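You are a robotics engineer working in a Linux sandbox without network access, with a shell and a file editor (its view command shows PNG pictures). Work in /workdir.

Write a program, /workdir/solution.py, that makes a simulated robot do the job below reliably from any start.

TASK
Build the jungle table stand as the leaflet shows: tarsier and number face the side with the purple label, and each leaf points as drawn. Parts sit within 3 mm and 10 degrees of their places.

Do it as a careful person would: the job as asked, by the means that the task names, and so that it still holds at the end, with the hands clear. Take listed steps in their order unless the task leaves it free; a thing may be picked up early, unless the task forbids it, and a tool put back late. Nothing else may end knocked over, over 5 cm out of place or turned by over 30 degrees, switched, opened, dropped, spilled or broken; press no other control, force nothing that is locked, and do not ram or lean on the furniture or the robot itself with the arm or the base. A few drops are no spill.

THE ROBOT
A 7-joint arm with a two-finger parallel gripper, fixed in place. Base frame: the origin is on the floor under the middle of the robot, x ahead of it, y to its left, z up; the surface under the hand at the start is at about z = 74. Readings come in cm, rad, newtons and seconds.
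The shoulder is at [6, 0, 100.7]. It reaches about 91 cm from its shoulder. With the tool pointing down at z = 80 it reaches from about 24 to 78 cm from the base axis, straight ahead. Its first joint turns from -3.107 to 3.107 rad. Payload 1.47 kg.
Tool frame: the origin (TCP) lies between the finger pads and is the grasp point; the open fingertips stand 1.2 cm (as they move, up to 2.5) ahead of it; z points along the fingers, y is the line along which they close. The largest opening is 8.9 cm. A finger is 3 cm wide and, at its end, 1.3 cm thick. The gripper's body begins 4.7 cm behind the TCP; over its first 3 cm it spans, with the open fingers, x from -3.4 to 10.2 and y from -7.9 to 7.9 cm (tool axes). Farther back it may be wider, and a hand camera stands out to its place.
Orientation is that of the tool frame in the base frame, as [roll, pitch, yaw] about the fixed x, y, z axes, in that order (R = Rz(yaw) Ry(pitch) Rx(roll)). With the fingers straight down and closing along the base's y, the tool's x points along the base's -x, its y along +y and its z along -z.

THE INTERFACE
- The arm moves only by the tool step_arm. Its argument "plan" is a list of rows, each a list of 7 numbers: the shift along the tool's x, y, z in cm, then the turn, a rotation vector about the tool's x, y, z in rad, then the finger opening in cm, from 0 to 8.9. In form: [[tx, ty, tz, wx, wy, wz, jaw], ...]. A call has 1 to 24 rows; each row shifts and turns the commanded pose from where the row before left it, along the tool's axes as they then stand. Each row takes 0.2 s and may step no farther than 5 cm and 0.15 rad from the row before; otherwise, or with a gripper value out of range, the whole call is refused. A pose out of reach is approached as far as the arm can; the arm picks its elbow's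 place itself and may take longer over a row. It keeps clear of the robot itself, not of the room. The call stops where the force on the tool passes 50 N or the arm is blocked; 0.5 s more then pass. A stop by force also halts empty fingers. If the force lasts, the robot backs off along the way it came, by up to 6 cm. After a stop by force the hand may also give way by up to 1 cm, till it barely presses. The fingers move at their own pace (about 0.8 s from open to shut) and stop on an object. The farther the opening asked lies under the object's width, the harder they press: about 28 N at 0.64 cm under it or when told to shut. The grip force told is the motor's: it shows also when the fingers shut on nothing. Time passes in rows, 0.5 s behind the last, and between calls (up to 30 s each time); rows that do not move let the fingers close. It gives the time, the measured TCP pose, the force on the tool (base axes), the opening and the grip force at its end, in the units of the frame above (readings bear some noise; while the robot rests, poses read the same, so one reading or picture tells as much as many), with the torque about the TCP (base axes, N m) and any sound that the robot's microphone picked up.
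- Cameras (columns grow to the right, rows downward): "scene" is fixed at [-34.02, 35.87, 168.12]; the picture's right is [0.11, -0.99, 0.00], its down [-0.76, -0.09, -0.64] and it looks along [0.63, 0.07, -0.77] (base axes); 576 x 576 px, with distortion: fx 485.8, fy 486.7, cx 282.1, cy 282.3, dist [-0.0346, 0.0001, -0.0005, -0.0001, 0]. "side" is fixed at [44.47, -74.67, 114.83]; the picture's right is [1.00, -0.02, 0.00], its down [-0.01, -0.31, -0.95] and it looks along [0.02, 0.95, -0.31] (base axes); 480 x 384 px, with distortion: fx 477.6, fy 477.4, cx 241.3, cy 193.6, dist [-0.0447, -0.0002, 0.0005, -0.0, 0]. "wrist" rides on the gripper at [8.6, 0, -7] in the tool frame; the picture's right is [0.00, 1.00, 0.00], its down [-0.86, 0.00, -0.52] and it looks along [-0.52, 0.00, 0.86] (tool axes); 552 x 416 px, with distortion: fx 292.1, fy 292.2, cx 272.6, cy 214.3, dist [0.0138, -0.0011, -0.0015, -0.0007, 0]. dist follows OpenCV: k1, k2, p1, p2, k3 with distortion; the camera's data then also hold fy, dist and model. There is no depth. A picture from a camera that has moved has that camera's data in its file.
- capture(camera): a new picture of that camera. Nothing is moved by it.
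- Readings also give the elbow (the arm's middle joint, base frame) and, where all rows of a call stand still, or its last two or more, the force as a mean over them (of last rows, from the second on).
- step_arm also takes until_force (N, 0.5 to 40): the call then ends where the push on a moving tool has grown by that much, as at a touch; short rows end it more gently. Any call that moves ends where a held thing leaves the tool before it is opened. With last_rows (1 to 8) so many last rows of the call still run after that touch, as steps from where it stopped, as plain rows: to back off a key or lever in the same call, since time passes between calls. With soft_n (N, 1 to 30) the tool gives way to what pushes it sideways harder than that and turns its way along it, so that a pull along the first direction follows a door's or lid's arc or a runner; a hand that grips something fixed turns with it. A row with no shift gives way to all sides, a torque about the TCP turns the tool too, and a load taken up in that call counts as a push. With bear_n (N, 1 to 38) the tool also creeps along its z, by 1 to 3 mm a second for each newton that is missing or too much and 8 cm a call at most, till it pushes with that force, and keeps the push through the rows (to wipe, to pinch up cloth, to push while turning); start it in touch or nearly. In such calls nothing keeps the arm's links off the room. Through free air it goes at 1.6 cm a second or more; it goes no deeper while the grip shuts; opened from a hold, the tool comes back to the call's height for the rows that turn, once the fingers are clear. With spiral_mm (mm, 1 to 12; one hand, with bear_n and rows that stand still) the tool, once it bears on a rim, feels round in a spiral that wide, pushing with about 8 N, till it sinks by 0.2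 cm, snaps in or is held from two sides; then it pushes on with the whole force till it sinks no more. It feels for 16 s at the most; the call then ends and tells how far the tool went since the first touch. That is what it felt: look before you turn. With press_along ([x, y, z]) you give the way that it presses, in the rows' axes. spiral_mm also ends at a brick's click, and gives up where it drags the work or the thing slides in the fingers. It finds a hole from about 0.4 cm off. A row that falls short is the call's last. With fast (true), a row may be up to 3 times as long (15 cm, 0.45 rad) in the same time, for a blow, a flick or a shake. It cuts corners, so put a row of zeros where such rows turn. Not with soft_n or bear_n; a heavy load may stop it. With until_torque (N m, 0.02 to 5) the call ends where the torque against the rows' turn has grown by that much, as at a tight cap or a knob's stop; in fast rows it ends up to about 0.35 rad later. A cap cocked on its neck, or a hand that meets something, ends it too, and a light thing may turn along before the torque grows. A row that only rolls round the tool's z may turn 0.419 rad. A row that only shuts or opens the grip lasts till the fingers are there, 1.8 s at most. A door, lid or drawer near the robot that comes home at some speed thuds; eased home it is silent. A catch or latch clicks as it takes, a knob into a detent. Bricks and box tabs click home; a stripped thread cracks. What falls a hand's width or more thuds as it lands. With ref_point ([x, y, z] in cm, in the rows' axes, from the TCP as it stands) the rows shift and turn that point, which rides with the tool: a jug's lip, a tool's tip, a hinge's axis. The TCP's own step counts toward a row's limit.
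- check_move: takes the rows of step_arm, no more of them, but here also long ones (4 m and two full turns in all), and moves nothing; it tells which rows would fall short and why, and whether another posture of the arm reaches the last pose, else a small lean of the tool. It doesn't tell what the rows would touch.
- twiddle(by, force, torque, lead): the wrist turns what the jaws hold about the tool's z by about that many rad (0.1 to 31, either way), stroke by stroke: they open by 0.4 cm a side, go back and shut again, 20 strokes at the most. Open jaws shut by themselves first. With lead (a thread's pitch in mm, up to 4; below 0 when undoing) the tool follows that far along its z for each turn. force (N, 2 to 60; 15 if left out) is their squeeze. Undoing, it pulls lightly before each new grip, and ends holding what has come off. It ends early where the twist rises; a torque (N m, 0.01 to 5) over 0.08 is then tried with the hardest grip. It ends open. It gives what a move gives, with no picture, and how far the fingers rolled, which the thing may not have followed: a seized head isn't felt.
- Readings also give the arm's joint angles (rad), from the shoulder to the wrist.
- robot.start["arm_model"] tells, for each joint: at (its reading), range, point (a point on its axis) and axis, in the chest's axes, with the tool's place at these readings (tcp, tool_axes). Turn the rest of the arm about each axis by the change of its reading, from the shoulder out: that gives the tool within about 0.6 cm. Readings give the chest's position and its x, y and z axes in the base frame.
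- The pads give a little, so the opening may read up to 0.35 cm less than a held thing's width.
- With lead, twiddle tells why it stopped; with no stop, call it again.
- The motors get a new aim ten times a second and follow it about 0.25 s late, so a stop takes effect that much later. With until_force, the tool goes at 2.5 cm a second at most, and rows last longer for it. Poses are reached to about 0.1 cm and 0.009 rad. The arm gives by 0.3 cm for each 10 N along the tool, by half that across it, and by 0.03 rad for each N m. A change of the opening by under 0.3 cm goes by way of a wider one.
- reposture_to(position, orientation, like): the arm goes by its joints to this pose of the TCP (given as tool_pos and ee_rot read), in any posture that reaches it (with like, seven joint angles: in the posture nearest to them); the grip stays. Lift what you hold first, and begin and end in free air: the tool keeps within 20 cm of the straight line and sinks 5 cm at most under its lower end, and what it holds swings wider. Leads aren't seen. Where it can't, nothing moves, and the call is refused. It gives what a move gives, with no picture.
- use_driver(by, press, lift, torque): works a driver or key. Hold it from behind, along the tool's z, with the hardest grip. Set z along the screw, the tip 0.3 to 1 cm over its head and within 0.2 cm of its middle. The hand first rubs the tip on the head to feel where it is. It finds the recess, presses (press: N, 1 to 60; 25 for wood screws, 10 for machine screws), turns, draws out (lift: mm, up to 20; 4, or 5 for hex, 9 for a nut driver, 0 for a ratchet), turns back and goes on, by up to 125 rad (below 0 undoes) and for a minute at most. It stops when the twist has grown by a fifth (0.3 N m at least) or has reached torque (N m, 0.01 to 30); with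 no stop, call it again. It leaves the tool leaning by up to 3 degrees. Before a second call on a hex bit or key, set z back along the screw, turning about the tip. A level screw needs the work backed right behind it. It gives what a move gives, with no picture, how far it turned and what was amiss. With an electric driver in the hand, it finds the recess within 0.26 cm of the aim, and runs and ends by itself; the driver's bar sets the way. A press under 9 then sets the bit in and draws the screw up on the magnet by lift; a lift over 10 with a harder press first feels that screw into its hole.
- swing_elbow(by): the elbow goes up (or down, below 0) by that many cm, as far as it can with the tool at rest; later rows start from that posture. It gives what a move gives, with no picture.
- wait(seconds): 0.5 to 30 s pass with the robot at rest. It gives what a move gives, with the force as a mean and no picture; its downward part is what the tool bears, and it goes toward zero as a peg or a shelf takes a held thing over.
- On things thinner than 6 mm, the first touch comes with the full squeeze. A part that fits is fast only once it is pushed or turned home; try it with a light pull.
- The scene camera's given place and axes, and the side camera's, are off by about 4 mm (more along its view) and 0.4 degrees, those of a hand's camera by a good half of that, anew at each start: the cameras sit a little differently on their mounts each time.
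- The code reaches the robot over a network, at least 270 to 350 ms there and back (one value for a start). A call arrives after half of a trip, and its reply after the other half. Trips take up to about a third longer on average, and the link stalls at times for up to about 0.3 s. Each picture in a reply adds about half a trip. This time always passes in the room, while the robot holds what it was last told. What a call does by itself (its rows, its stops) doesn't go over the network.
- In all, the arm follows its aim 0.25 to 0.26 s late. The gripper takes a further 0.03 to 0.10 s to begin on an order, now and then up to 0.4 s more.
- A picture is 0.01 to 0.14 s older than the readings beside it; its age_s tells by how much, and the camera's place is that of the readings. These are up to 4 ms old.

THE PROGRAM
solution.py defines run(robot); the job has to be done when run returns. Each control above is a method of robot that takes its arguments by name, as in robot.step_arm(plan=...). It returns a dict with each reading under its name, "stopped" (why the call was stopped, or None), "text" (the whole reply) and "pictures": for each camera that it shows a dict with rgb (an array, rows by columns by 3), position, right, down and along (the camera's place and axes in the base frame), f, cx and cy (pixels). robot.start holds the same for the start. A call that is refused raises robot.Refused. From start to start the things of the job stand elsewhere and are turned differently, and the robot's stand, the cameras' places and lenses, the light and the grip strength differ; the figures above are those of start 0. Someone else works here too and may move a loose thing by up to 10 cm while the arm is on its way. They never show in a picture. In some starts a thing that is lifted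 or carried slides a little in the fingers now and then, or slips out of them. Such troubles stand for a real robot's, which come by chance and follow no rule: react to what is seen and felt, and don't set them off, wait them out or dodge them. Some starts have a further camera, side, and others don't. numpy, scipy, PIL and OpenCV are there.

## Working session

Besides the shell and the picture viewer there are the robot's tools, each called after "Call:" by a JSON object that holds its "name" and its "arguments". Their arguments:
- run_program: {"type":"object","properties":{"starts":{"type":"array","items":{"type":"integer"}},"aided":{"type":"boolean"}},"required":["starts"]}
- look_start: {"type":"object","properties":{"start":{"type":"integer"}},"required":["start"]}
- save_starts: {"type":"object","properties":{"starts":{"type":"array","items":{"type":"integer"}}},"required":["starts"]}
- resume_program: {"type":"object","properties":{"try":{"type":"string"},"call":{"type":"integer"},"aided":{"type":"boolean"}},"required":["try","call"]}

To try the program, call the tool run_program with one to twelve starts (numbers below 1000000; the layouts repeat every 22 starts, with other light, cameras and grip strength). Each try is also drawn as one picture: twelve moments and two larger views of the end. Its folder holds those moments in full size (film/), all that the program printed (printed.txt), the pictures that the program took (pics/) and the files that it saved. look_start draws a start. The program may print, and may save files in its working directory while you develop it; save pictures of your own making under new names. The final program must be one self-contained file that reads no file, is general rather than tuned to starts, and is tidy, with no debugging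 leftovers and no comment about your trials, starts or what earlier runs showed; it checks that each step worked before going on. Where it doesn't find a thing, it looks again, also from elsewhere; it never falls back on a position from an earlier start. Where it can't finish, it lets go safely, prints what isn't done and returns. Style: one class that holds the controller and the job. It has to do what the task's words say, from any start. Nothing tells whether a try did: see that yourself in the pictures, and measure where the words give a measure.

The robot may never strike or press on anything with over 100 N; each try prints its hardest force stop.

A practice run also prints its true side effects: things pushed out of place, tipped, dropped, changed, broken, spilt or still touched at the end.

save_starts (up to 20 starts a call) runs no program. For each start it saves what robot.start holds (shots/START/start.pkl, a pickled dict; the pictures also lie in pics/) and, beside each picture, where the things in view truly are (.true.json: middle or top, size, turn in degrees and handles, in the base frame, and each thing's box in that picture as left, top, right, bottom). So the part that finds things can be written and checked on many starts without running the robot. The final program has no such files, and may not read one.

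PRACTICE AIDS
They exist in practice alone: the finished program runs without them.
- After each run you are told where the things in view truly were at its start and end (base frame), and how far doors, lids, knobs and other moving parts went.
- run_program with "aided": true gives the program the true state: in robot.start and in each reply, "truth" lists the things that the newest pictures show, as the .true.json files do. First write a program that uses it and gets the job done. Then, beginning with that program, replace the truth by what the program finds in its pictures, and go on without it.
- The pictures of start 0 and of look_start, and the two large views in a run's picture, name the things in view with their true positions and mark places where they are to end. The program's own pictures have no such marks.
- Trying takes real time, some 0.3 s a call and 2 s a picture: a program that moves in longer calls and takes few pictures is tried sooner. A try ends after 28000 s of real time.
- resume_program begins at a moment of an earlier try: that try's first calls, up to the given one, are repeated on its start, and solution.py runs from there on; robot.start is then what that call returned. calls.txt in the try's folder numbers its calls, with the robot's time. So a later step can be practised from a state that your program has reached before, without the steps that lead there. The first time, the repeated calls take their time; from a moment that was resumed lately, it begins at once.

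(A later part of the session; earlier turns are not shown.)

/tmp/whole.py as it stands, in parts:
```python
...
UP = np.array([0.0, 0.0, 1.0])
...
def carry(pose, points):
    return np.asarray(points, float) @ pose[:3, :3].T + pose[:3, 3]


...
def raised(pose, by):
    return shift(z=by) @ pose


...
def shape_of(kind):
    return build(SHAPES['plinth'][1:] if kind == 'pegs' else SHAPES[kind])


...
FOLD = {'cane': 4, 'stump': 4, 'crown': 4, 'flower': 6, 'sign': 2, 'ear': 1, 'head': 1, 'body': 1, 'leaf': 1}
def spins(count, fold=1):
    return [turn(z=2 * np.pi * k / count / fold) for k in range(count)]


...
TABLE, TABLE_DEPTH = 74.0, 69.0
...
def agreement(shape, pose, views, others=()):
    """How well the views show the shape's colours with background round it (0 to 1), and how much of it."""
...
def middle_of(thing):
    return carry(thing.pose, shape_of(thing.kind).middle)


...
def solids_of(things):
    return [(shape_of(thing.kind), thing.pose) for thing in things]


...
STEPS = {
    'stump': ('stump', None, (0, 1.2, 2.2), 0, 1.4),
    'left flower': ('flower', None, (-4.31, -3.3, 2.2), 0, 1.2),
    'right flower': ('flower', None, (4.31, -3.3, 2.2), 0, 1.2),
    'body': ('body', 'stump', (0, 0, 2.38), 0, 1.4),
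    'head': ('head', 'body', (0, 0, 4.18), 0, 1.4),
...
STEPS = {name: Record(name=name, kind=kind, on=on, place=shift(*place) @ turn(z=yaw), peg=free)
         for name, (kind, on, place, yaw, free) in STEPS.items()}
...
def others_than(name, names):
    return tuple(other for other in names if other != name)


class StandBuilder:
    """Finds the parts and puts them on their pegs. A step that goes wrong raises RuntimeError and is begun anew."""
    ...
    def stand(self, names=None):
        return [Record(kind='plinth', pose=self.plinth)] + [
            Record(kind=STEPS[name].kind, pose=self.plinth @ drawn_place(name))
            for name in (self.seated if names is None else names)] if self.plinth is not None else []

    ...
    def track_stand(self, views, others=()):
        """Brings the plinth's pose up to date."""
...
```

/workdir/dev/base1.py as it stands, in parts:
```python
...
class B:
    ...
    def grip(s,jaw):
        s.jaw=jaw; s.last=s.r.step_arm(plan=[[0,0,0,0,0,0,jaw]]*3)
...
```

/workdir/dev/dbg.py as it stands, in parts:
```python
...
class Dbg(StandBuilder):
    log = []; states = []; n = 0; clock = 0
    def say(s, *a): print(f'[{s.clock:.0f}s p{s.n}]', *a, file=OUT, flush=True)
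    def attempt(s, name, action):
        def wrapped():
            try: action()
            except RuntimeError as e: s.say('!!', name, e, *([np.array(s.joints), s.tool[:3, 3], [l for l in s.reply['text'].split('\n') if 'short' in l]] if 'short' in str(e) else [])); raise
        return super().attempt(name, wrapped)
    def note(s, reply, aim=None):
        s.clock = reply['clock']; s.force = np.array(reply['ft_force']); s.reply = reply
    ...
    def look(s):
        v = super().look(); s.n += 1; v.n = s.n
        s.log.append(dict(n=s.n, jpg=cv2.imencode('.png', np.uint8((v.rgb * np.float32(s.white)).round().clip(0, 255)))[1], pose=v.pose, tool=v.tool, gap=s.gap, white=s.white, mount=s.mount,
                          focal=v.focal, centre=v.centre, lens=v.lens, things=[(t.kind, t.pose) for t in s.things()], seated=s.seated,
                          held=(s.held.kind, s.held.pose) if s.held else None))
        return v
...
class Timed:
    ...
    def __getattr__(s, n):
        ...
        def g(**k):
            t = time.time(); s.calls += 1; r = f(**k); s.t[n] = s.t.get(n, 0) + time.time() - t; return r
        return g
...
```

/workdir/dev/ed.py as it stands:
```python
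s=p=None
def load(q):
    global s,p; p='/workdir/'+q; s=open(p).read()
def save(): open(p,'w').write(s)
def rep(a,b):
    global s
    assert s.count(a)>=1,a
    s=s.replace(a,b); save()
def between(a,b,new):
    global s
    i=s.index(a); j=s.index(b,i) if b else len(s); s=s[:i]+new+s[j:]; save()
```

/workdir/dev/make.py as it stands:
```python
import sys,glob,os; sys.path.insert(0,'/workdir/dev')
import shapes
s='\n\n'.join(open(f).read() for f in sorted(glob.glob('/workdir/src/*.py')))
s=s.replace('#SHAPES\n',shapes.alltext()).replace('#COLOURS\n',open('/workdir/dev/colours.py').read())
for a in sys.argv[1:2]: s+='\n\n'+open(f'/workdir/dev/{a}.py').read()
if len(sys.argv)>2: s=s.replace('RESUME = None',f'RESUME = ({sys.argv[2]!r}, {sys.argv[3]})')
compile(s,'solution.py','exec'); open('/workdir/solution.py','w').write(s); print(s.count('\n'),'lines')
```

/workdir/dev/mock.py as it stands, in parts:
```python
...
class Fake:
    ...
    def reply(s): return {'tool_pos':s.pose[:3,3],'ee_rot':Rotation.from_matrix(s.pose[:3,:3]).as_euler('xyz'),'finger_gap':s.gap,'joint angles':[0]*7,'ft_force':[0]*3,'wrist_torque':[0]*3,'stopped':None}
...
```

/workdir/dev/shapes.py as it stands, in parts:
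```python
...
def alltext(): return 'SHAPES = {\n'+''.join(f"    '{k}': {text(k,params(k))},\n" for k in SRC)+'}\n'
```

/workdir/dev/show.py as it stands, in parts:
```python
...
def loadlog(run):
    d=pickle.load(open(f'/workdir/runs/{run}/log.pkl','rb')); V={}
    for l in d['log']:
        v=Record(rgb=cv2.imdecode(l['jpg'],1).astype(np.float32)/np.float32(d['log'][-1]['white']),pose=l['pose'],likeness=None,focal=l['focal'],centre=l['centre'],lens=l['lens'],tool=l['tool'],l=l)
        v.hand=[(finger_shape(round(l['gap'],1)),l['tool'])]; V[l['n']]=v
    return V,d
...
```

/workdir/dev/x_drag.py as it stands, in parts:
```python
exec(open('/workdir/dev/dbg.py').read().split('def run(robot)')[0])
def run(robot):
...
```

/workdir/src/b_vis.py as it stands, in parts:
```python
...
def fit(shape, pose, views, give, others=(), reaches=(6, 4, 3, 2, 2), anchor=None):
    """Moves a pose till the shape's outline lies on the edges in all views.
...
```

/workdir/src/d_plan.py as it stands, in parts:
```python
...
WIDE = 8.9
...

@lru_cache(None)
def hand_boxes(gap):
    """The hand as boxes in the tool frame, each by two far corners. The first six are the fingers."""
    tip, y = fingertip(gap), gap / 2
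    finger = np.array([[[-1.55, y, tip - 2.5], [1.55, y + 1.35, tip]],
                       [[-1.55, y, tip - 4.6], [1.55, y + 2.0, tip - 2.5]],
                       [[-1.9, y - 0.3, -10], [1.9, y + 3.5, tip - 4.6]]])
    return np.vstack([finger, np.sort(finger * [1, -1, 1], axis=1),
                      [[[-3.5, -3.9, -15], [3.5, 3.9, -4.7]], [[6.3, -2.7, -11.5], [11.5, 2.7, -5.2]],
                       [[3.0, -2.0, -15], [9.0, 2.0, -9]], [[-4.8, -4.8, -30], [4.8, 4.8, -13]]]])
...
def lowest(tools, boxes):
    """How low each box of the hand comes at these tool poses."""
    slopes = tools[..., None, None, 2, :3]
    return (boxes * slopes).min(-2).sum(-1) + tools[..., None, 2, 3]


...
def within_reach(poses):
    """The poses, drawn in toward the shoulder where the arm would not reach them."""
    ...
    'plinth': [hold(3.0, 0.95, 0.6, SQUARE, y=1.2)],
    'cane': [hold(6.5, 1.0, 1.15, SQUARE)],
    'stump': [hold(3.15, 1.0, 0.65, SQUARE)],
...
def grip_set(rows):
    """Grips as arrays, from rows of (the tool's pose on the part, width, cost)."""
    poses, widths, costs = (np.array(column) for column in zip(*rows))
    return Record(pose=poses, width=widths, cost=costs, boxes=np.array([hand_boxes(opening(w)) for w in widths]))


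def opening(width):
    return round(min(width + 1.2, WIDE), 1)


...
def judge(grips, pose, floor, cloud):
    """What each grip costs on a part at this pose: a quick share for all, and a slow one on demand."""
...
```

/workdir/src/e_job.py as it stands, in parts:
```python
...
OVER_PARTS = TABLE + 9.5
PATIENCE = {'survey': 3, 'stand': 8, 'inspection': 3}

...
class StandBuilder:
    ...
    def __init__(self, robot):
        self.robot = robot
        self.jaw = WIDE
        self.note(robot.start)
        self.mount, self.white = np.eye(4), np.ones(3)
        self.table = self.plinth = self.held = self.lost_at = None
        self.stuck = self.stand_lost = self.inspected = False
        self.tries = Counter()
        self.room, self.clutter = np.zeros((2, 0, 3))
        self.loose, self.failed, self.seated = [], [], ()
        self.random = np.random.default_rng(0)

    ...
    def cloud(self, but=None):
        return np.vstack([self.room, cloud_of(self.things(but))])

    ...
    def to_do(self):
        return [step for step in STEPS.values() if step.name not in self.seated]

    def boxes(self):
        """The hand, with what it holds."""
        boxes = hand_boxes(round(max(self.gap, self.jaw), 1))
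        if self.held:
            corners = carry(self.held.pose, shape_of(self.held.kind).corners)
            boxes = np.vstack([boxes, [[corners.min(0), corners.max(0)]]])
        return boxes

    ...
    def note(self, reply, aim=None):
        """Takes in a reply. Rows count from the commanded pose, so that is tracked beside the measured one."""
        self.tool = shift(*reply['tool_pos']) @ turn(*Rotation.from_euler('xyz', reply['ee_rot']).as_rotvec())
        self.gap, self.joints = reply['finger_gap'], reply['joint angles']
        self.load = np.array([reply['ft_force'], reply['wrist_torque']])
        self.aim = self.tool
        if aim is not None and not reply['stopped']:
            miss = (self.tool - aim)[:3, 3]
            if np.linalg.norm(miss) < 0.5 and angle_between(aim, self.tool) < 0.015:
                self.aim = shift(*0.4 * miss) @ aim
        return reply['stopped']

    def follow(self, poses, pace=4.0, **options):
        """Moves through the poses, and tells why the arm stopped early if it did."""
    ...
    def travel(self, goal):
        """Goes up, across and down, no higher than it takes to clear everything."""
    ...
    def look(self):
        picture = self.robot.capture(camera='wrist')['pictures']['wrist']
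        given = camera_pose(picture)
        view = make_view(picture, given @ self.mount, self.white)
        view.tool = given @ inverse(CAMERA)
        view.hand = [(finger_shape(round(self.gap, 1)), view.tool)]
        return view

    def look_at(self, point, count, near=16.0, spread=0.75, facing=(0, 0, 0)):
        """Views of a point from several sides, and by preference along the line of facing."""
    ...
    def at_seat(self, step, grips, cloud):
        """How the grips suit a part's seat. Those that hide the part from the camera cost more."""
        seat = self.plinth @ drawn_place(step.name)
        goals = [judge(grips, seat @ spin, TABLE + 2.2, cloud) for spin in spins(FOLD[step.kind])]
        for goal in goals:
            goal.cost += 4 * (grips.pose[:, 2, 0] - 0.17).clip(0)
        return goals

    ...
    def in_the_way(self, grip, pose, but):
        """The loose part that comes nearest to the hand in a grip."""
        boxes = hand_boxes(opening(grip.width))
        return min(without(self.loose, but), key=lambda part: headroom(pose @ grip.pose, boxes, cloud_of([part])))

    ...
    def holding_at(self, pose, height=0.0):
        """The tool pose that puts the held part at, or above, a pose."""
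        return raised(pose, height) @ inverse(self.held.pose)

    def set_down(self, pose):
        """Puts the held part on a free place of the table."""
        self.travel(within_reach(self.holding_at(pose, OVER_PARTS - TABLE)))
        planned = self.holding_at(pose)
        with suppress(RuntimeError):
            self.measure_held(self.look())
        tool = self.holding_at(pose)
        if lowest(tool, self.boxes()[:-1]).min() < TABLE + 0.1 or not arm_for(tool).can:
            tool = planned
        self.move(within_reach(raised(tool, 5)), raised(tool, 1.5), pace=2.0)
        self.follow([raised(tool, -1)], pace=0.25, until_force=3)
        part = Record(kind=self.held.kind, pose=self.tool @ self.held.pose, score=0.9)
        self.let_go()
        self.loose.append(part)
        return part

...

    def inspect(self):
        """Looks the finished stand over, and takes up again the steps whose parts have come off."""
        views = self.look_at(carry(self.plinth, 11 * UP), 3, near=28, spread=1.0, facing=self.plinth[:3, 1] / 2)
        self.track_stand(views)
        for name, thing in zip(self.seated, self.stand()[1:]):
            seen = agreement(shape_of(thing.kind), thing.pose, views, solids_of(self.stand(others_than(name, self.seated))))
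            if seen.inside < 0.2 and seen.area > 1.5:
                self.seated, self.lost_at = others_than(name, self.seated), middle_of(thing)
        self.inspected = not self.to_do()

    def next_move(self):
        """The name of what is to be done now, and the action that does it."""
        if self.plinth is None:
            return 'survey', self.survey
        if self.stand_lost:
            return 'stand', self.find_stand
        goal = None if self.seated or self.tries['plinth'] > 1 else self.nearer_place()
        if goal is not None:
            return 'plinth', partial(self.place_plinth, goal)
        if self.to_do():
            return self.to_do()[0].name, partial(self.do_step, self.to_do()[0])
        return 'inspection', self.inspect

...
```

```bash
cd /workdir/dev; cat > t34.py <<'E'
from t22 import *
class F: start={'tool_pos':[0,0,0],'ee_rot':[0,0,0],'finger_gap':0,'joint angles':[0]*7,'ft_force':[0]*3,'wrist_torque':[0]*3,'stopped':None}
b=StandBuilder(F); print(' '*9+' '.join(f'{n[:4]+n[-4:]:>8.8}' for n in STEPS))
for run in sys.argv[1:]:
    V,d=loadlog(run); N=max(V); views=[V[n] for n in range(N-2,N+1)]; b.plinth=views[-1].l['things'][0][1]; b.seated=views[-1].l['seated']; b.track_stand(views); out=[]
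    for name,thing in zip(b.seated,b.stand()[1:]):
        others=solids_of(b.stand(others_than(name,b.seated)))
        r=fit(shape_of(thing.kind),thing.pose,views,[0.06,0.06,0.03,0.005,0.005,0.03],others,reaches=(3,2,2)); s=agreement(shape_of(thing.kind),r.pose,views,others)
        out.append(f'{r.match*100:2.0f},{s.inside*99:2.0f},{min(99,r.seen):2.0f}')
    print(run[4:].ljust(8),' '.join(out)); del V,d
E
OMP_NUM_THREADS=1 python3 t34.py 028_start{138,124,125,126,127,128,129,130,131,112,115} 026_start{110,111,113,114,117,119,121}
```

```text
         stumtump leftower righower bodybody headhead left ear righ ear low cane low cane leftleaf righleaf middcane top cane backleaf top cane signsign crowrown
start138 76,82,77 85,73,88 85,75,99 58,86,99 61,87,99 56,84,99 61,86,99 66,76,75 66,73,77 63,75,99 62,81,99 67,84,79 62,82,99 64,80,99 72,89,99 80,90,99 62,78,99
start124 66,81,81 81,69,99 83,66,99 56,87,99 58,86,99 56,86,99 54,86,99 63,69,75 64,73,73 63,74,99 59,69,99 65,82,86 56,81,99 65,81,99 68,89,99 75,89,99 61,82,99
start125 72,83,78 83,69,99 83,66,99 57,88,99 56,86,99 53,83,99 53,84,99 67,67,70 63,67,70 63,78,99 62,72,99 73,82,76 56,81,95 59,78,99 66,87,99 75,85,99 61,79,99
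start126 76,85,83 75,67,85 81,70,88 56,90,99 63,92,99 58,87,99 59,88,99 65,72,76 64,69,79 56,72,99 63,83,99 63,81,64 59,85,97 67,75,99 70,88,99 71,90,99 60,82,99
start127 74,82,79 80,70,86 85,71,99 58,83,99 66,89,99  7,42,99 57,85,99 67,67,70 65,76,75 64,85,99 64,83,99 61,80,95 57,87,95 61,77,99 64,88,99 71,90,99 61,85,99
start128 69,83,80 79,64,99 85,68,99 54,80,99 66,86,99 54,83,99 54,88,99 62,56,66 65,73,73 65,75,99 57,70,99 56,75,85 50,79,94 58,76,99 60,91,99 77,88,99 61,81,99
start129 71,81,79 71,63,91 75,68,99 55,84,99 65,89,99 55,82,99 55,87,99 59,67,71 65,68,69 57,80,99 60,76,99 59,81,86 53,81,97 62,72,99 63,88,99 72,84,99 62,78,99
start130 66,80,79 80,67,99 81,65,99 57,88,99 53,86,99 56,86,99 52,85,99 64,67,76 62,69,76 60,74,99 61,69,99 71,81,78 58,83,97 62,81,99 68,88,99 75,88,99 61,81,99
start131 79,83,83 79,71,75 80,70,90 57,92,99 63,92,99 66,89,99 63,89,99 74,77,70 68,83,77 62,82,99 67,86,99 69,85,77 55,86,99 66,90,99 68,89,99 78,92,99 67,85,99
start112 74,81,79 85,72,88 86,73,99 55,88,99 59,87,99 51,81,99 57,85,99 68,77,70 62,75,83 64,77,99 65,86,99 64,84,87 54,84,99 66,80,99 74,90,99 75,90,99 60,78,99
start115 67,79,78 78,64,85 74,63,99 55,86,99 49,84,99 52,84,99 49,84,99 64,67,74 61,66,70 49,76,99 57,81,99 60,82,95 50,82,99 53,77,99 65,89,99 67,89,99 54,76,99
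start110 61,89,73 74,69,74 78,66,77 60,88,99 61,88,99 59,86,99 61,83,99 64,72,46 54,47,66 64,71,99 69,83,99 55,78,65 43,75,99 67,85,99 65,85,99 72,86,99 65,84,99
start111 63,83,82 81,65,97 80,68,99 55,87,99 64,83,99 55,85,99 55,87,99 60,64,63 67,78,68 63,80,99 56,68,99 58,83,82 47,80,98 56,81,99 57,88,99 72,89,99 59,83,99
start113 74,82,77 82,69,83 87,71,99 54,79,99 64,88,99 55,82,99 53,83,99 72,73,68 73,77,67 65,83,99 61,77,99 69,84,84 58,89,90 58,76,99 68,88,99 77,91,99 60,82,99
start114 73,86,81 83,74,99 84,71,99 59,85,99 62,85,99 57,86,99 55,85,99 65,76,84 68,79,77 61,75,99 60,70,99 67,85,94 65,86,98 65,79,99 68,89,99 75,88,99 65,82,99
start117 61,78,78 80,71,96 78,65,99 53,84,99 57,84,99 48,83,99 49,82,99 59,71,75 62,71,75 61,78,99 58,74,99 65,82,82 55,82,99 57,78,99 69,90,99 71,89,99 60,82,99
start119 69,82,80 78,68,99 77,64,99 56,87,99 52,86,99 51,85,99 49,85,99 61,71,77 60,71,79 62,74,99 56,69,99 66,84,84 55,82,99 52,75,99 62,89,99 68,89,99 58,78,99
start121 72,83,73 73,62,68 83,69,76 62,89,99 66,90,99 55,89,99 55,90,99 65,64,46 68,68,65 66,87,99 60,70,99 54,78,71 48,82,96 67,75,99 59,86,99 75,88,99 60,86,99
```

```bash
cd /workdir/dev; python3 - <<'E'
from ed import *
load('src/d_plan.py')
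rep('''@lru_cache(None)
def finger_shape''','''@lru_cache(None)
def gripping_boxes(width):
    """The same for a grip, with all the room that the fingers sweep as they close and open."""
    both = np.concatenate([hand_boxes(opening(width)), hand_boxes(width)], 1)
    return np.stack([both.min(1), both.max(1)], 1)


@lru_cache(None)
def finger_shape''')
rep("boxes=np.array([hand_boxes(opening(w)) for w in widths]))","boxes=np.array([gripping_boxes(w) for w in widths.round(2)]))")
load('src/e_job.py')
rep('''        goals = [judge(grips, seat @ spin, TABLE + 2.2, cloud) for spin in spins(FOLD[step.kind])]''',
'''        beside_peg = cloud[np.linalg.norm((cloud - seat[:3, 3])[:, :2], axis=1) > 0.8]
        goals = [judge(grips, seat @ spin, TABLE + 2.2, beside_peg) for spin in spins(FOLD[step.kind])]''')
rep("boxes = hand_boxes(opening(grip.width))\n        return min(","boxes = gripping_boxes(grip.width)\n        return min(")
rep("        self.follow([raised(tool, -1)], pace=0.25, until_force=3)\n",
"""        spare = lowest(tool, self.boxes()[:-1]).min() - TABLE - 0.3
        self.follow([raised(tool, -np.clip(spare, 1, 4))], pace=0.25, until_force=3)
""")
between("    def inspect(self):","    def next_move",'''    def inspect(self):
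        """Looks the stand over, and takes up again the steps whose parts have come off."""
        views = self.look_at(carry(self.plinth, 11 * UP), 3, near=28, spread=1.0, facing=self.plinth[:3, 1] / 2)
        self.track_stand(views)
        for name, thing in reversed(list(zip(self.seated, self.stand()[1:]))):
            result = fit(shape_of(thing.kind), thing.pose, views, [0.06, 0.06, 0.03, 0.005, 0.005, 0.03],
                         solids_of(self.stand(others_than(name, self.seated))), reaches=(3, 2, 2))
            if result.match < 0.25 and result.seen > 25:
                self.seated, self.lost_at = others_than(name, self.seated), middle_of(thing)
        self.inspected, self.alarmed = not self.to_do(), False

''')
rep("        if self.to_do():\n            return self.to_do()[0].name","        if self.to_do() and not (self.alarmed and self.seated):\n            return self.to_do()[0].name")
rep("        self.aim = self.tool\n        if aim","        self.alarmed |= 'thud' in reply['text']\n        self.aim = self.tool\n        if aim")
rep("        self.jaw = WIDE\n        self.note(robot.start)","        self.jaw = WIDE\n        self.stuck = self.alarmed = self.stand_lost = self.inspected = False\n        self.note(robot.start)")
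rep("        self.stuck = self.stand_lost = self.inspected = False\n","")
rep("PATIENCE = {'survey': 3, 'stand': 8, 'inspection': 3}","PATIENCE = {'survey': 4, 'stand': 8, 'inspection': 30}")
rep("        self.load = np.array([reply['ft_force'], reply['wrist_torque']])\n","")
load('dev/dbg.py')
rep("held=(s.held.kind, s.held.pose) if s.held else None))","held=(s.held.kind, s.held.pose) if s.held else None, truth=getattr(s.robot, 'truth', None), tag=s.tag))\n        s.tag = ''")
rep("log = []; states = []; n = 0; clock = 0","log = []; states = []; n = 0; clock = 0; tag = ''")
rep("r = f(**k); s.t[n]","r = f(**k); s.truth = r.get('truth'); s.t[n]")
load('dev/mock.py')
rep("'stopped':None}","'stopped':None,'text':''}")
for f in ('t29','t34'): load(f'dev/{f}.py'); rep("'stopped':None}","'stopped':None,'text':''}")
E
python3 - <<'E'
import pickle
d=pickle.load(open('/workdir/shots/3/start.pkl','rb')); print(d.keys(), repr(d.get('text'))[:200])
E
grep -n "self.load\|\.load\b" ../src/*.py
cat dbg.py > dbgx.py; cat >> dbgx.py <<'E'
_ins = Dbg.insert
def insert(s, step, seat):
    s.tag = 'lifted'; s.look()
    if step.kind == 'ear':
        s.travel(within_reach(s.holding_at(seat, 7))); s.tag = 'high'; s.look()
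    s.tag = 'hover'
    return _ins(s, step, seat)
Dbg.insert = insert
_fs = Dbg.find_seat
def find_seat(s, step, views, others=()):
    r = _fs(s, step, views, others); s.log[-1].update(seat=r, step=step.name, held2=s.held.pose); return r
Dbg.find_seat = find_seat
_pr = Dbg.press
def press(s, seat):
    r = _pr(s, seat); s.log[-1].update(left=r, aimed=seat, ended=s.tool); return r
Dbg.press = press
E
OMP_NUM_THREADS=1 timeout 500 python3 mock.py "[17,21,3,6]" 2>&1 | cut -c1-600
```

```text
dict_keys(['stopped', 'text', 'clock', 'tool_pos', 'ee_rot', 'ft_force', 'wrist_torque', 'finger_gap', 'finger_force', 'joint angles', 'elbow', 'chest position', 'chest axes', 'pictures', 'arm_model']) 'clock: 0.0\ntool_pos: [44.74, -5.53, 99.49]\nee_rot: [3.142, 0.0, -3.142]\nft_force: [0.3, -0.1, -0.3]\nwrist_torque: [-0.01, 0.0, 0.04]\nfinger_gap: 8.89\nfinger_force: 0.0\njoint angles: [1.25, -0.
The stand is built.
S17: 17/17 pics 96 rows 2977 cpu 52 | *ear(w2.3 c4.6 L20>20) leaf(w2.7 c4.7 L17>10) *leaf(w2.7 c5.7 L21>0) leaf(w2.7 c5.2 L0>0) leaf(w2.7 c3.8 L0>0)
  plinth now [ 63.3 -10.3  74. ] 133.0
The stand is built.
S21: 17/17 pics 104 rows 3460 cpu 60 | *head(w4.9 c1.9 L10>10) *ear(w2.1 c7.7 L20>59)t11 leaf(w2.7 c4.9 L21>10) leaf(w2.7 c5.0 L6>10) leaf(w2.7 c4.3 L0>0) *sign(w4.8 c3.5 L40>40)
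The stand is built.
S3: 17/17 pics 100 rows 3156 cpu 97 | *ear(w2.1 c11.4 L40>1)t90 *ear(w2.1 c7.5 L60>19)t11 *leaf(w3.7 c7.4 L0>1) leaf(w2.7 c5.3 L18>0) leaf(w2.7 c4.0 L21>0) leaf(w2.7 c3.7 L0>0)
The stand is built.
S6: 17/17 pics 100 rows 3256 cpu 83 | *head(w4.8 c2.4 L20>20) *ear(w2.1 c5.8 L20>20) *leaf(w3.7 c6.3 L0>0) leaf(w2.7 c3.9 L0>0) leaf(w2.7 c4.6 L12>0) leaf(w2.7 c3.6 L0>0) sign(w0.8 c2.1 L30>30)
```

```bash
cd /workdir/dev; python3 - <<'E'
from ed import *
load('src/e_job.py')
rep("[:, :2], axis=1) > 0.8]","[:, :2], axis=1) > 1.6]")
import shapes
t=shapes.alltext(); i=t.index("'cane': ["); print(t[i-5:i+300])
E
OMP_NUM_THREADS=1 timeout 500 python3 mock.py "[17,3]" 2>&1 | cut -c1-600; cd ..; python3 dev/make.py dbgx
```

```text
    'cane': [
        ('cane', lathe((1.34, 0), (1.34, 0.22), (1.17, 0.81))),
        ('cane', lathe((1.17, 0.81), (1.16, 4.71))),
        ('cane', lathe((1.16, 4.71), (1.36, 4.88), (1.36, 5.19), (1.29, 5.22))),
        ('wood', peg(0.99, 5.22, 7.8, 0.14))],
    'stump': [
        ('bark', lathe((2.3, 0
The stand is built.
S17: 17/17 pics 96 rows 2979 cpu 35 | *ear(w2.3 c4.6 L20>20) leaf(w2.7 c2.9 L17>10) *leaf(w2.7 c2.8 L21>0) leaf(w2.7 c2.4 L0>0)
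The stand is built.
S3: 17/17 pics 100 rows 3171 cpu 79 | *ear(w2.1 c11.4 L40>1)t90 *ear(w2.1 c7.5 L60>19)t11 *leaf(w3.7 c5.4 L0>1) leaf(w2.7 c4.5 L28>10)
1963 lines
```

Call:
{"name": "run_program", "arguments": {"starts": [149,152,148,160,135,142,145,133], "aided": true}}

```text
start 149: the program ran to its end; ended at 1709 s after 758 calls; force stops 0; side effects: none; picture: runs/029_start149/film.png
truly, at the start (base frame, cm): marble plinth middle [43.0, 5.3, 75.8], turned 0.0 degrees; bamboo cane middle [54.2, 51.4, 77.9], turned 81.0 degrees; bamboo cane middle [39.7, 39.8, 78.4], turned -137.0 degrees; bamboo cane middle [62.6, 32.8, 77.9], turned 16.0 degrees; bamboo cane middle [51.6, 44.7, 78.4], turned -97.0 degrees; bamboo cane middle [30.1, 16.9, 77.9], turned -127.0 degrees; bamboo leaf middle [35.8, 28.4, 75.1], turned -153.0 degrees; bamboo leaf middle [54.3, 20.8, 75.2], turned 74.0 degrees; bamboo leaf middle [34.0, 39.7, 75.9], turned -90.0 degrees; leaf crown middle [46.7, 27.4, 77.6], turned -71.0 degrees; number sign middle [70.7, -7.7, 77.8], turned -67.0 degrees; tree stump middle [31.8, -21.7, 76.4], turned -94.0 degrees; tarsier body middle [73.8, 0.5, 76.8], turned 145.0 degrees; tarsier head middle [47.6, -31.8, 76.9], turned -7.0 degrees; tarsier ear middle [39.0, -26.2, 76.0], turned -116.0 degrees; tarsier ear middle [66.8, -42.1, 75.5], turned 59.0 degrees
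truly, at the end (base frame, cm): marble plinth middle [43.0, 5.3, 75.8], turned 0.0 degrees; bamboo cane middle [35.1, 7.3, 92.9], turned 0.0 degrees; bamboo cane middle [35.1, 7.3, 86.5], turned 180.0 degrees; bamboo cane middle [51.0, 7.3, 80.1], turned 0.0 degrees; bamboo cane middle [51.1, 7.3, 86.5], turned 0.0 degrees; bamboo cane middle [35.0, 7.3, 80.1], turned -90.0 degrees; bamboo leaf middle [35.1, 10.6, 89.2], turned 90.0 degrees; bamboo leaf middle [31.8, 7.3, 82.8], turned 180.0 degrees; bamboo leaf middle [54.3, 7.2, 82.8], turned 0.0 degrees; leaf crown middle [35.0, 7.3, 97.3], turned -91.0 degrees; number sign middle [51.1, 7.3, 91.6], turned 0.0 degrees; tree stump middle [43.0, 6.5, 78.1], turned -91.0 degrees; tarsier body middle [43.0, 7.0, 81.4], turned -1.0 degrees; tarsier head middle [43.0, 6.5, 85.2], turned -1.0 degrees; tarsier ear middle [41.6, 6.5, 88.3], turned -2.0 degrees; tarsier ear middle [44.4, 6.5, 88.3], turned -1.0 degrees
right ear: the ear has left the fingers
right leaf: the leaf has left the fingers
top right cane: the cane has left the fingers
back leaf: the fingers did not close on the leaf as they should
sign: the sign has left the fingers
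The stand is built.
END 17 1709.2 223 cpu 212 wall 2006

start 152: the program ran to its end; ended at 1730 s after 739 calls; force stops 0; side effects: none; picture: runs/029_start152/film.png
truly, at the start (base frame, cm): marble plinth middle [41.2, 27.8, 75.8], turned -47.0 degrees; bamboo cane middle [10.8, 35.3, 77.9], turned 111.0 degrees; bamboo cane middle [10.8, 68.2, 77.9], turned -123.0 degrees; bamboo cane middle [65.4, 46.7, 77.9], turned -24.0 degrees; bamboo cane middle [55.4, 31.8, 77.9], turned 170.0 degrees; bamboo cane middle [33.1, 20.4, 77.9], turned 64.0 degrees; bamboo leaf middle [23.7, 56.5, 75.9], turned -46.0 degrees; bamboo leaf middle [28.8, 45.7, 75.1], turned -11.0 degrees; bamboo leaf middle [16.6, 74.4, 74.6], turned -27.0 degrees; leaf crown middle [38.7, 49.1, 77.6], turned 135.0 degrees; number sign middle [64.2, 9.9, 78.3], turned -148.0 degrees; tree stump middle [26.3, 23.6, 75.9], turned -177.0 degrees; tarsier body middle [54.3, 15.4, 77.3], turned -130.0 degrees; tarsier head middle [47.1, 39.5, 76.4], turned -109.0 degrees; tarsier ear middle [36.2, 12.2, 75.5], turned 101.0 degrees; tarsier ear middle [77.2, 31.6, 75.5], turned 30.0 degrees
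truly, at the end (base frame, cm): marble plinth middle [41.2, 27.8, 75.8], turned -47.0 degrees; bamboo cane middle [37.1, 35.0, 86.5], turned 43.0 degrees; bamboo cane middle [37.1, 35.0, 92.9], turned -137.0 degrees; bamboo cane middle [48.1, 23.4, 86.5], turned -46.0 degrees; bamboo cane middle [48.1, 23.4, 80.1], turned 133.0 degrees; bamboo cane middle [37.2, 35.0, 80.1], turned -137.0 degrees; bamboo leaf middle [35.0, 37.4, 82.8], turned 133.0 degrees; bamboo leaf middle [50.4, 21.0, 82.8], turned -46.0 degrees; bamboo leaf middle [39.5, 37.3, 89.2], turned 43.0 degrees; leaf crown middle [37.1, 35.0, 97.3], turned 133.0 degrees; number sign middle [48.1, 23.4, 91.6], turned 134.0 degrees; tree stump middle [42.0, 28.6, 78.1], turned 133.0 degrees; tarsier body middle [42.4, 29.0, 81.4], turned -46.0 degrees; tarsier head middle [42.0, 28.6, 85.2], turned -46.0 degrees; tarsier ear middle [41.1, 29.7, 88.3], turned -46.0 degrees; tarsier ear middle [43.0, 27.6, 88.3], turned -47.0 degrees
left ear: the ear sits badly in the fingers
left ear: the ear sits badly in the fingers
left ear: the ear sits badly in the fingers
left ear: the ear sits badly in the fingers
right ear: the ear has left the fingers
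The stand is built.
END 17 1730.3 208 cpu 314 wall 2073

start 148: the program ran to its end; ended at 1074 s after 515 calls; force stops 0; side effects: none; picture: runs/029_start148/film.png
truly, at the start (base frame, cm): marble plinth middle [53.0, 11.7, 75.8], turned 66.0 degrees; bamboo cane middle [40.9, 36.1, 78.4], turned -85.0 degrees; bamboo cane middle [49.3, 30.2, 78.4], turned -63.0 degrees; bamboo cane middle [39.3, 13.5, 77.9], turned 171.0 degrees; bamboo cane middle [72.1, 13.9, 77.9], turned 52.0 degrees; bamboo cane middle [32.4, 45.5, 77.9], turned 57.0 degrees; bamboo leaf middle [55.0, 44.7, 75.9], turned -90.0 degrees; bamboo leaf middle [63.2, 37.3, 75.6], turned -37.0 degrees; bamboo leaf middle [39.0, 44.7, 75.9], turned -90.0 degrees; leaf crown middle [35.9, 29.6, 77.6], turned 166.0 degrees; number sign middle [71.0, -24.2, 77.8], turned 42.0 degrees; tree stump middle [38.3, -24.9, 76.4], turned 37.0 degrees; tarsier body middle [60.0, -40.4, 76.8], turned 125.0 degrees; tarsier head middle [78.0, 4.0, 76.4], turned 37.0 degrees; tarsier ear middle [65.8, 2.3, 75.5], turned 139.0 degrees; tarsier ear middle [49.6, -22.4, 76.0], turned -134.0 degrees
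truly, at the end (base frame, cm): marble plinth middle [53.0, 11.7, 75.8], turned 66.0 degrees; bamboo cane middle [54.4, 19.8, 86.5], turned -23.0 degrees; bamboo cane middle [54.4, 19.8, 80.1], turned -24.0 degrees; bamboo cane middle [48.0, 5.2, 80.1], turned -23.0 degrees; bamboo cane middle [48.0, 5.2, 86.5], turned 67.0 degrees; bamboo cane middle [48.0, 5.2, 92.9], turned -23.0 degrees; bamboo leaf middle [55.7, 22.8, 82.8], turned 66.0 degrees; bamboo leaf middle [46.7, 2.2, 82.8], turned -113.0 degrees; bamboo leaf middle [45.0, 6.4, 89.2], turned 157.0 degrees; leaf crown middle [48.0, 5.2, 97.3], turned 157.0 degrees; number sign middle [54.4, 19.8, 91.6], turned 67.0 degrees; tree stump middle [51.9, 12.2, 78.1], turned 66.0 degrees; tarsier body middle [51.4, 12.4, 81.4], turned 66.0 degrees; tarsier head middle [51.9, 12.2, 85.2], turned 66.0 degrees; tarsier ear middle [51.3, 11.0, 88.3], turned 66.0 degrees; tarsier ear middle [52.5, 13.5, 88.3], turned 66.0 degrees
The stand is built.
END 17 1073.7 149 cpu 139 wall 1366

start 160: the program ran to its end; ended at 1209 s after 542 calls; force stops 0; side effects: none; picture: runs/029_start160/film.png
truly, at the start (base frame, cm): marble plinth middle [38.9, 36.3, 75.8], turned -55.0 degrees; bamboo cane middle [12.2, 61.9, 78.4], turned 97.0 degrees; bamboo cane middle [40.5, 53.6, 77.9], turned -152.0 degrees; bamboo cane middle [24.4, 26.7, 77.9], turned -33.0 degrees; bamboo cane middle [51.3, 39.7, 77.9], turned -159.0 degrees; bamboo cane middle [19.4, 60.0, 78.4], turned -87.0 degrees; bamboo leaf middle [13.1, 71.2, 75.0], turned -60.0 degrees; bamboo leaf middle [12.2, 54.2, 75.9], turned -45.0 degrees; bamboo leaf middle [6.6, 48.6, 75.9], turned -45.0 degrees; leaf crown middle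 [22.5, 45.3, 77.6], turned -131.0 degrees; number sign middle [77.8, 26.2, 77.8], turned 78.0 degrees; tree stump middle [78.1, -2.8, 75.9], turned 154.0 degrees; tarsier body middle [61.6, 7.5, 77.3], turned -36.0 degrees; tarsier head middle [69.7, 45.2, 76.4], turned 32.0 degrees; tarsier ear middle [58.4, 54.5, 75.5], turned -167.0 degrees; tarsier ear middle [60.5, 22.1, 76.0], turned 176.0 degrees
truly, at the end (base frame, cm): marble plinth middle [38.9, 36.3, 75.8], turned -55.0 degrees; bamboo cane middle [36.0, 44.1, 92.9], turned 35.0 degrees; bamboo cane middle [45.1, 31.0, 80.1], turned 126.0 degrees; bamboo cane middle [36.0, 44.1, 86.5], turned -55.0 degrees; bamboo cane middle [35.9, 44.1, 80.1], turned -55.0 degrees; bamboo cane middle [45.1, 31.0, 86.5], turned -145.0 degrees; bamboo leaf middle [47.1, 28.3, 82.8], turned -55.0 degrees; bamboo leaf middle [38.6, 46.0, 89.2], turned 35.0 degrees; bamboo leaf middle [34.1, 46.7, 82.8], turned 125.0 degrees; leaf crown middle [36.0, 44.1, 97.3], turned -145.0 degrees; number sign middle [45.2, 31.0, 91.6], turned 125.0 degrees; tree stump middle [39.9, 37.0, 78.1], turned 125.0 degrees; tarsier body middle [40.3, 37.3, 81.4], turned -55.0 degrees; tarsier head middle [39.9, 37.0, 85.2], turned -55.0 degrees; tarsier ear middle [40.8, 35.8, 88.3], turned -54.0 degrees; tarsier ear middle [39.1, 38.2, 88.3], turned -55.0 degrees
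left leaf: the leaf has left the fingers
The stand is built.
END 17 1208.7 152 cpu 153 wall 1499

start 135: the program ran to its end; ended at 888 s after 329 calls; force stops 0; side effects: none; picture: runs/029_start135/film.png
truly, at the start (base frame, cm): marble plinth middle [42.0, -3.1, 75.8], turned -11.0 degrees; bamboo cane middle [63.2, 46.0, 77.9], turned -171.0 degrees; bamboo cane middle [52.9, 25.2, 78.4], turned -167.0 degrees; bamboo cane middle [60.8, -0.7, 77.9], turned 59.0 degrees; bamboo cane middle [75.6, 0.5, 77.9], turned 127.0 degrees; bamboo cane middle [41.8, 20.5, 78.4], turned -7.0 degrees; bamboo leaf middle [52.3, 38.2, 75.5], turned 156.0 degrees; bamboo leaf middle [50.2, 19.4, 75.9], turned -177.0 degrees; bamboo leaf middle [32.3, 26.5, 75.3], turned -118.0 degrees; leaf crown middle [34.6, 15.0, 77.1], turned -43.0 degrees; number sign middle [64.7, -27.4, 77.8], turned 115.0 degrees; tree stump middle [50.1, -15.7, 76.4], turned -8.0 degrees; tarsier body middle [66.6, -9.0, 76.8], turned 38.0 degrees; tarsier head middle [45.7, -33.5, 76.9], turned 82.0 degrees; tarsier ear middle [28.2, -43.8, 74.9], turned -94.0 degrees; tarsier ear middle [27.5, -35.6, 75.5], turned -178.0 degrees
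truly, at the end (base frame, cm): marble plinth middle [42.0, -3.1, 75.8], turned -11.0 degrees; bamboo cane middle [63.2, 46.0, 77.9], turned -171.0 degrees; bamboo cane middle [52.9, 25.2, 78.4], turned -167.0 degrees; bamboo cane middle [60.8, -0.7, 77.9], turned 59.0 degrees; bamboo cane middle [75.6, 0.5, 77.9], turned 127.0 degrees; bamboo cane middle [41.8, 20.5, 78.4], turned -7.0 degrees; bamboo leaf middle [52.3, 38.2, 75.5], turned 156.0 degrees; bamboo leaf middle [50.2, 19.4, 75.9], turned -177.0 degrees; bamboo leaf middle [32.3, 26.5, 75.3], turned -118.0 degrees; leaf crown middle [34.6, 15.0, 77.1], turned -43.0 degrees; number sign middle [64.7, -27.4, 77.8], turned 115.0 degrees; tree stump middle [42.2, -1.9, 78.1], turned -11.0 degrees; tarsier body middle [40.0, -49.7, 76.8], turned 12.0 degrees; tarsier head middle [45.7, -33.5, 76.9], turned 82.0 degrees; tarsier ear middle [28.2, -43.8, 74.9], turned -94.0 degrees; tarsier ear middle [27.5, -35.6, 75.5], turned -178.0 degrees
body: the body has left the fingers
body: the body has left the fingers
body: the fingers did not close on the body as they should
body: the fingers did not close on the body as they should
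body: the fingers did not close on the body as they should
body: the body has left the fingers
Not done: body, head, left ear, right ear, low left cane, low right cane, left leaf, right leaf, middle left cane, top right cane, back leaf, top left cane, sign, crown
END 3 887.9 92 cpu 215 wall 1084

start 142: the program ran to its end; ended at 2123 s after 917 calls; force stops 0; side effects: none; picture: runs/029_start142/film.png
truly, at the start (base frame, cm): marble plinth middle [40.7, 1.8, 75.8], turned -117.0 degrees; bamboo cane middle [55.2, 34.7, 78.4], turned -177.0 degrees; bamboo cane middle [46.6, 26.4, 78.4], turned 34.0 degrees; bamboo cane middle [55.5, 11.5, 77.9], turned -40.0 degrees; bamboo cane middle [65.4, 10.1, 77.9], turned -173.0 degrees; bamboo cane middle [36.6, 30.2, 78.4], turned -20.0 degrees; bamboo leaf middle [50.0, 34.7, 75.9], turned -90.0 degrees; bamboo leaf middle [41.5, 35.3, 75.1], turned 178.0 degrees; bamboo leaf middle [54.1, 49.3, 74.6], turned 26.0 degrees; leaf crown middle [27.6, 25.1, 77.1], turned 38.0 degrees; number sign middle [52.6, -34.4, 78.3], turned 56.0 degrees; tree stump middle [56.3, -7.1, 75.9], turned 161.0 degrees; tarsier body middle [33.5, -32.6, 77.3], turned 58.0 degrees; tarsier head middle [43.5, -42.0, 76.4], turned 55.0 degrees; tarsier ear middle [65.8, -5.5, 75.5], turned -51.0 degrees; tarsier ear middle [35.9, -15.7, 76.0], turned -5.0 degrees
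truly, at the end (base frame, cm): marble plinth middle [40.7, 1.8, 75.8], turned -117.0 degrees; bamboo cane middle [46.1, 8.0, 92.9], turned 153.0 degrees; bamboo cane middle [38.8, -6.2, 80.1], turned -117.0 degrees; bamboo cane middle [46.1, 8.0, 80.1], turned -27.0 degrees; bamboo cane middle [46.1, 8.0, 86.5], turned 153.0 degrees; bamboo cane middle [38.8, -6.3, 86.5], turned -117.0 degrees; bamboo leaf middle [47.6, 10.9, 82.8], turned 63.0 degrees; bamboo leaf middle [49.0, 6.5, 89.2], turned -27.0 degrees; bamboo leaf middle [37.3, -9.1, 82.8], turned -117.0 degrees; leaf crown middle [46.1, 8.0, 97.3], turned -27.0 degrees; number sign middle [38.8, -6.3, 91.6], turned -117.0 degrees; tree stump middle [41.7, 1.2, 78.1], turned 153.0 degrees; tarsier body middle [42.2, 1.0, 81.4], turned -117.0 degrees; tarsier head middle [41.6, 1.3, 85.2], turned -117.0 degrees; tarsier ear middle [42.3, 2.6, 88.3], turned -117.0 degrees; tarsier ear middle [41.0, 0.0, 88.3], turned -118.0 degrees
body: something has been moved
body: the body has left the fingers
left leaf: the leaf has left the fingers
left leaf: the leaf has left the fingers
right leaf: the leaf has left the fingers
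right leaf: the leaf has left the fingers
back leaf: the leaf has left the fingers
The stand is built.
END 17 2122.5 248 cpu 314 wall 2404

start 145: the program ran to its end; ended at 1168 s after 510 calls; force stops 0; side effects: none; picture: runs/029_start145/film.png
truly, at the start (base frame, cm): marble plinth middle [44.6, 32.1, 75.8], turned 149.0 degrees; bamboo cane middle [24.8, 57.6, 78.4], turned 108.0 degrees; bamboo cane middle [26.6, 41.4, 78.4], turned -72.0 degrees; bamboo cane middle [28.4, 53.2, 78.4], turned 26.0 degrees; bamboo cane middle [33.6, 20.0, 77.9], turned -163.0 degrees; bamboo cane middle [17.2, 40.7, 78.4], turned -97.0 degrees; bamboo leaf middle [17.7, 51.4, 75.1], turned 177.0 degrees; bamboo leaf middle [16.2, 76.1, 74.6], turned 114.0 degrees; bamboo leaf middle [10.1, 45.1, 75.9], turned -45.0 degrees; leaf crown middle [24.7, 27.3, 77.1], turned -88.0 degrees; number sign middle [67.1, 4.9, 78.3], turned 1.0 degrees; tree stump middle [73.0, -4.3, 75.9], turned 152.0 degrees; tarsier body middle [65.2, 17.8, 77.3], turned 26.0 degrees; tarsier head middle [60.8, 47.9, 76.4], turned -73.0 degrees; tarsier ear middle [61.9, 25.2, 76.0], turned -111.0 degrees; tarsier ear middle [79.6, -1.8, 75.5], turned -174.0 degrees
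truly, at the end (base frame, cm): marble plinth middle [44.6, 32.1, 75.8], turned 149.0 degrees; bamboo cane middle [50.5, 26.3, 92.9], turned 59.0 degrees; bamboo cane middle [36.7, 34.5, 80.1], turned -31.0 degrees; bamboo cane middle [50.5, 26.3, 86.5], turned 59.0 degrees; bamboo cane middle [50.4, 26.3, 80.1], turned 149.0 degrees; bamboo cane middle [36.7, 34.6, 86.5], turned -121.0 degrees; bamboo leaf middle [53.3, 24.6, 82.8], turned -31.0 degrees; bamboo leaf middle [33.9, 36.2, 82.8], turned 149.0 degrees; bamboo leaf middle [48.8, 23.5, 89.2], turned -121.0 degrees; leaf crown middle [50.5, 26.2, 97.3], turned 149.0 degrees; number sign middle [36.7, 34.6, 91.6], turned -31.0 degrees; tree stump middle [44.0, 31.1, 78.1], turned -121.0 degrees; tarsier body middle [43.7, 30.6, 81.4], turned 149.0 degrees; tarsier head middle [44.0, 31.0, 85.2], turned 149.0 degrees; tarsier ear middle [45.2, 30.3, 88.3], turned 149.0 degrees; tarsier ear middle [42.8, 31.7, 88.3], turned 150.0 degrees
The stand is built.
END 17 1167.5 149 cpu 135 wall 1412

start 133: the program ran to its end; ended at 1359 s after 573 calls; force stops 0; side effects: none; picture: runs/029_start133/film.png
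truly, at the start (base frame, cm): marble plinth middle [40.6, -4.5, 75.8], turned -3.0 degrees; bamboo cane middle [60.5, 37.4, 77.9], turned -93.0 degrees; bamboo cane middle [65.1, -5.9, 77.9], turned 87.0 degrees; bamboo cane middle [54.8, 39.5, 77.9], turned 5.0 degrees; bamboo cane middle [52.2, -20.0, 77.9], turned 137.0 degrees; bamboo cane middle [49.8, -15.0, 77.9], turned -68.0 degrees; bamboo leaf middle [51.2, 24.2, 76.0], turned -117.0 degrees; bamboo leaf middle [42.0, 24.7, 75.9], turned -90.0 degrees; bamboo leaf middle [34.0, 24.7, 75.9], turned -90.0 degrees; leaf crown middle [48.5, 9.0, 77.6], turned -154.0 degrees; number sign middle [69.4, -24.9, 77.8], turned -32.0 degrees; tree stump middle [51.1, -35.0, 76.4], turned 159.0 degrees; tarsier body middle [69.5, -48.0, 76.8], turned -87.0 degrees; tarsier head middle [59.4, -18.6, 76.4], turned -14.0 degrees; tarsier ear middle [71.2, -13.8, 75.5], turned -116.0 degrees; tarsier ear middle [45.6, -19.5, 75.5], turned -5.0 degrees
truly, at the end (base frame, cm): marble plinth middle [40.6, -4.5, 75.8], turned -3.0 degrees; bamboo cane middle [32.7, -2.2, 92.9], turned -92.0 degrees; bamboo cane middle [32.6, -2.2, 86.5], turned 88.0 degrees; bamboo cane middle [48.6, -3.0, 86.5], turned -2.0 degrees; bamboo cane middle [48.6, -2.9, 80.1], turned 178.0 degrees; bamboo cane middle [32.7, -2.2, 80.1], turned 178.0 degrees; bamboo leaf middle [32.8, 1.0, 89.2], turned 88.0 degrees; bamboo leaf middle [29.4, -2.0, 82.8], turned 178.0 degrees; bamboo leaf middle [51.9, -3.1, 82.8], turned -2.0 degrees; leaf crown middle [32.7, -2.3, 97.3], turned 178.0 degrees; number sign middle [48.6, -3.0, 91.6], turned -3.0 degrees; tree stump middle [40.6, -3.4, 78.1], turned 178.0 degrees; tarsier body middle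 [40.6, -2.9, 81.4], turned -2.0 degrees; tarsier head middle [40.6, -3.4, 85.2], turned 0.0 degrees; tarsier ear middle [42.1, -3.4, 88.3], turned 0.0 degrees; tarsier ear middle [39.2, -3.4, 88.3], turned -1.0 degrees
right flower: the flower has left the fingers
The stand is built.
END 17 1359.2 164 cpu 233 wall 1632
```

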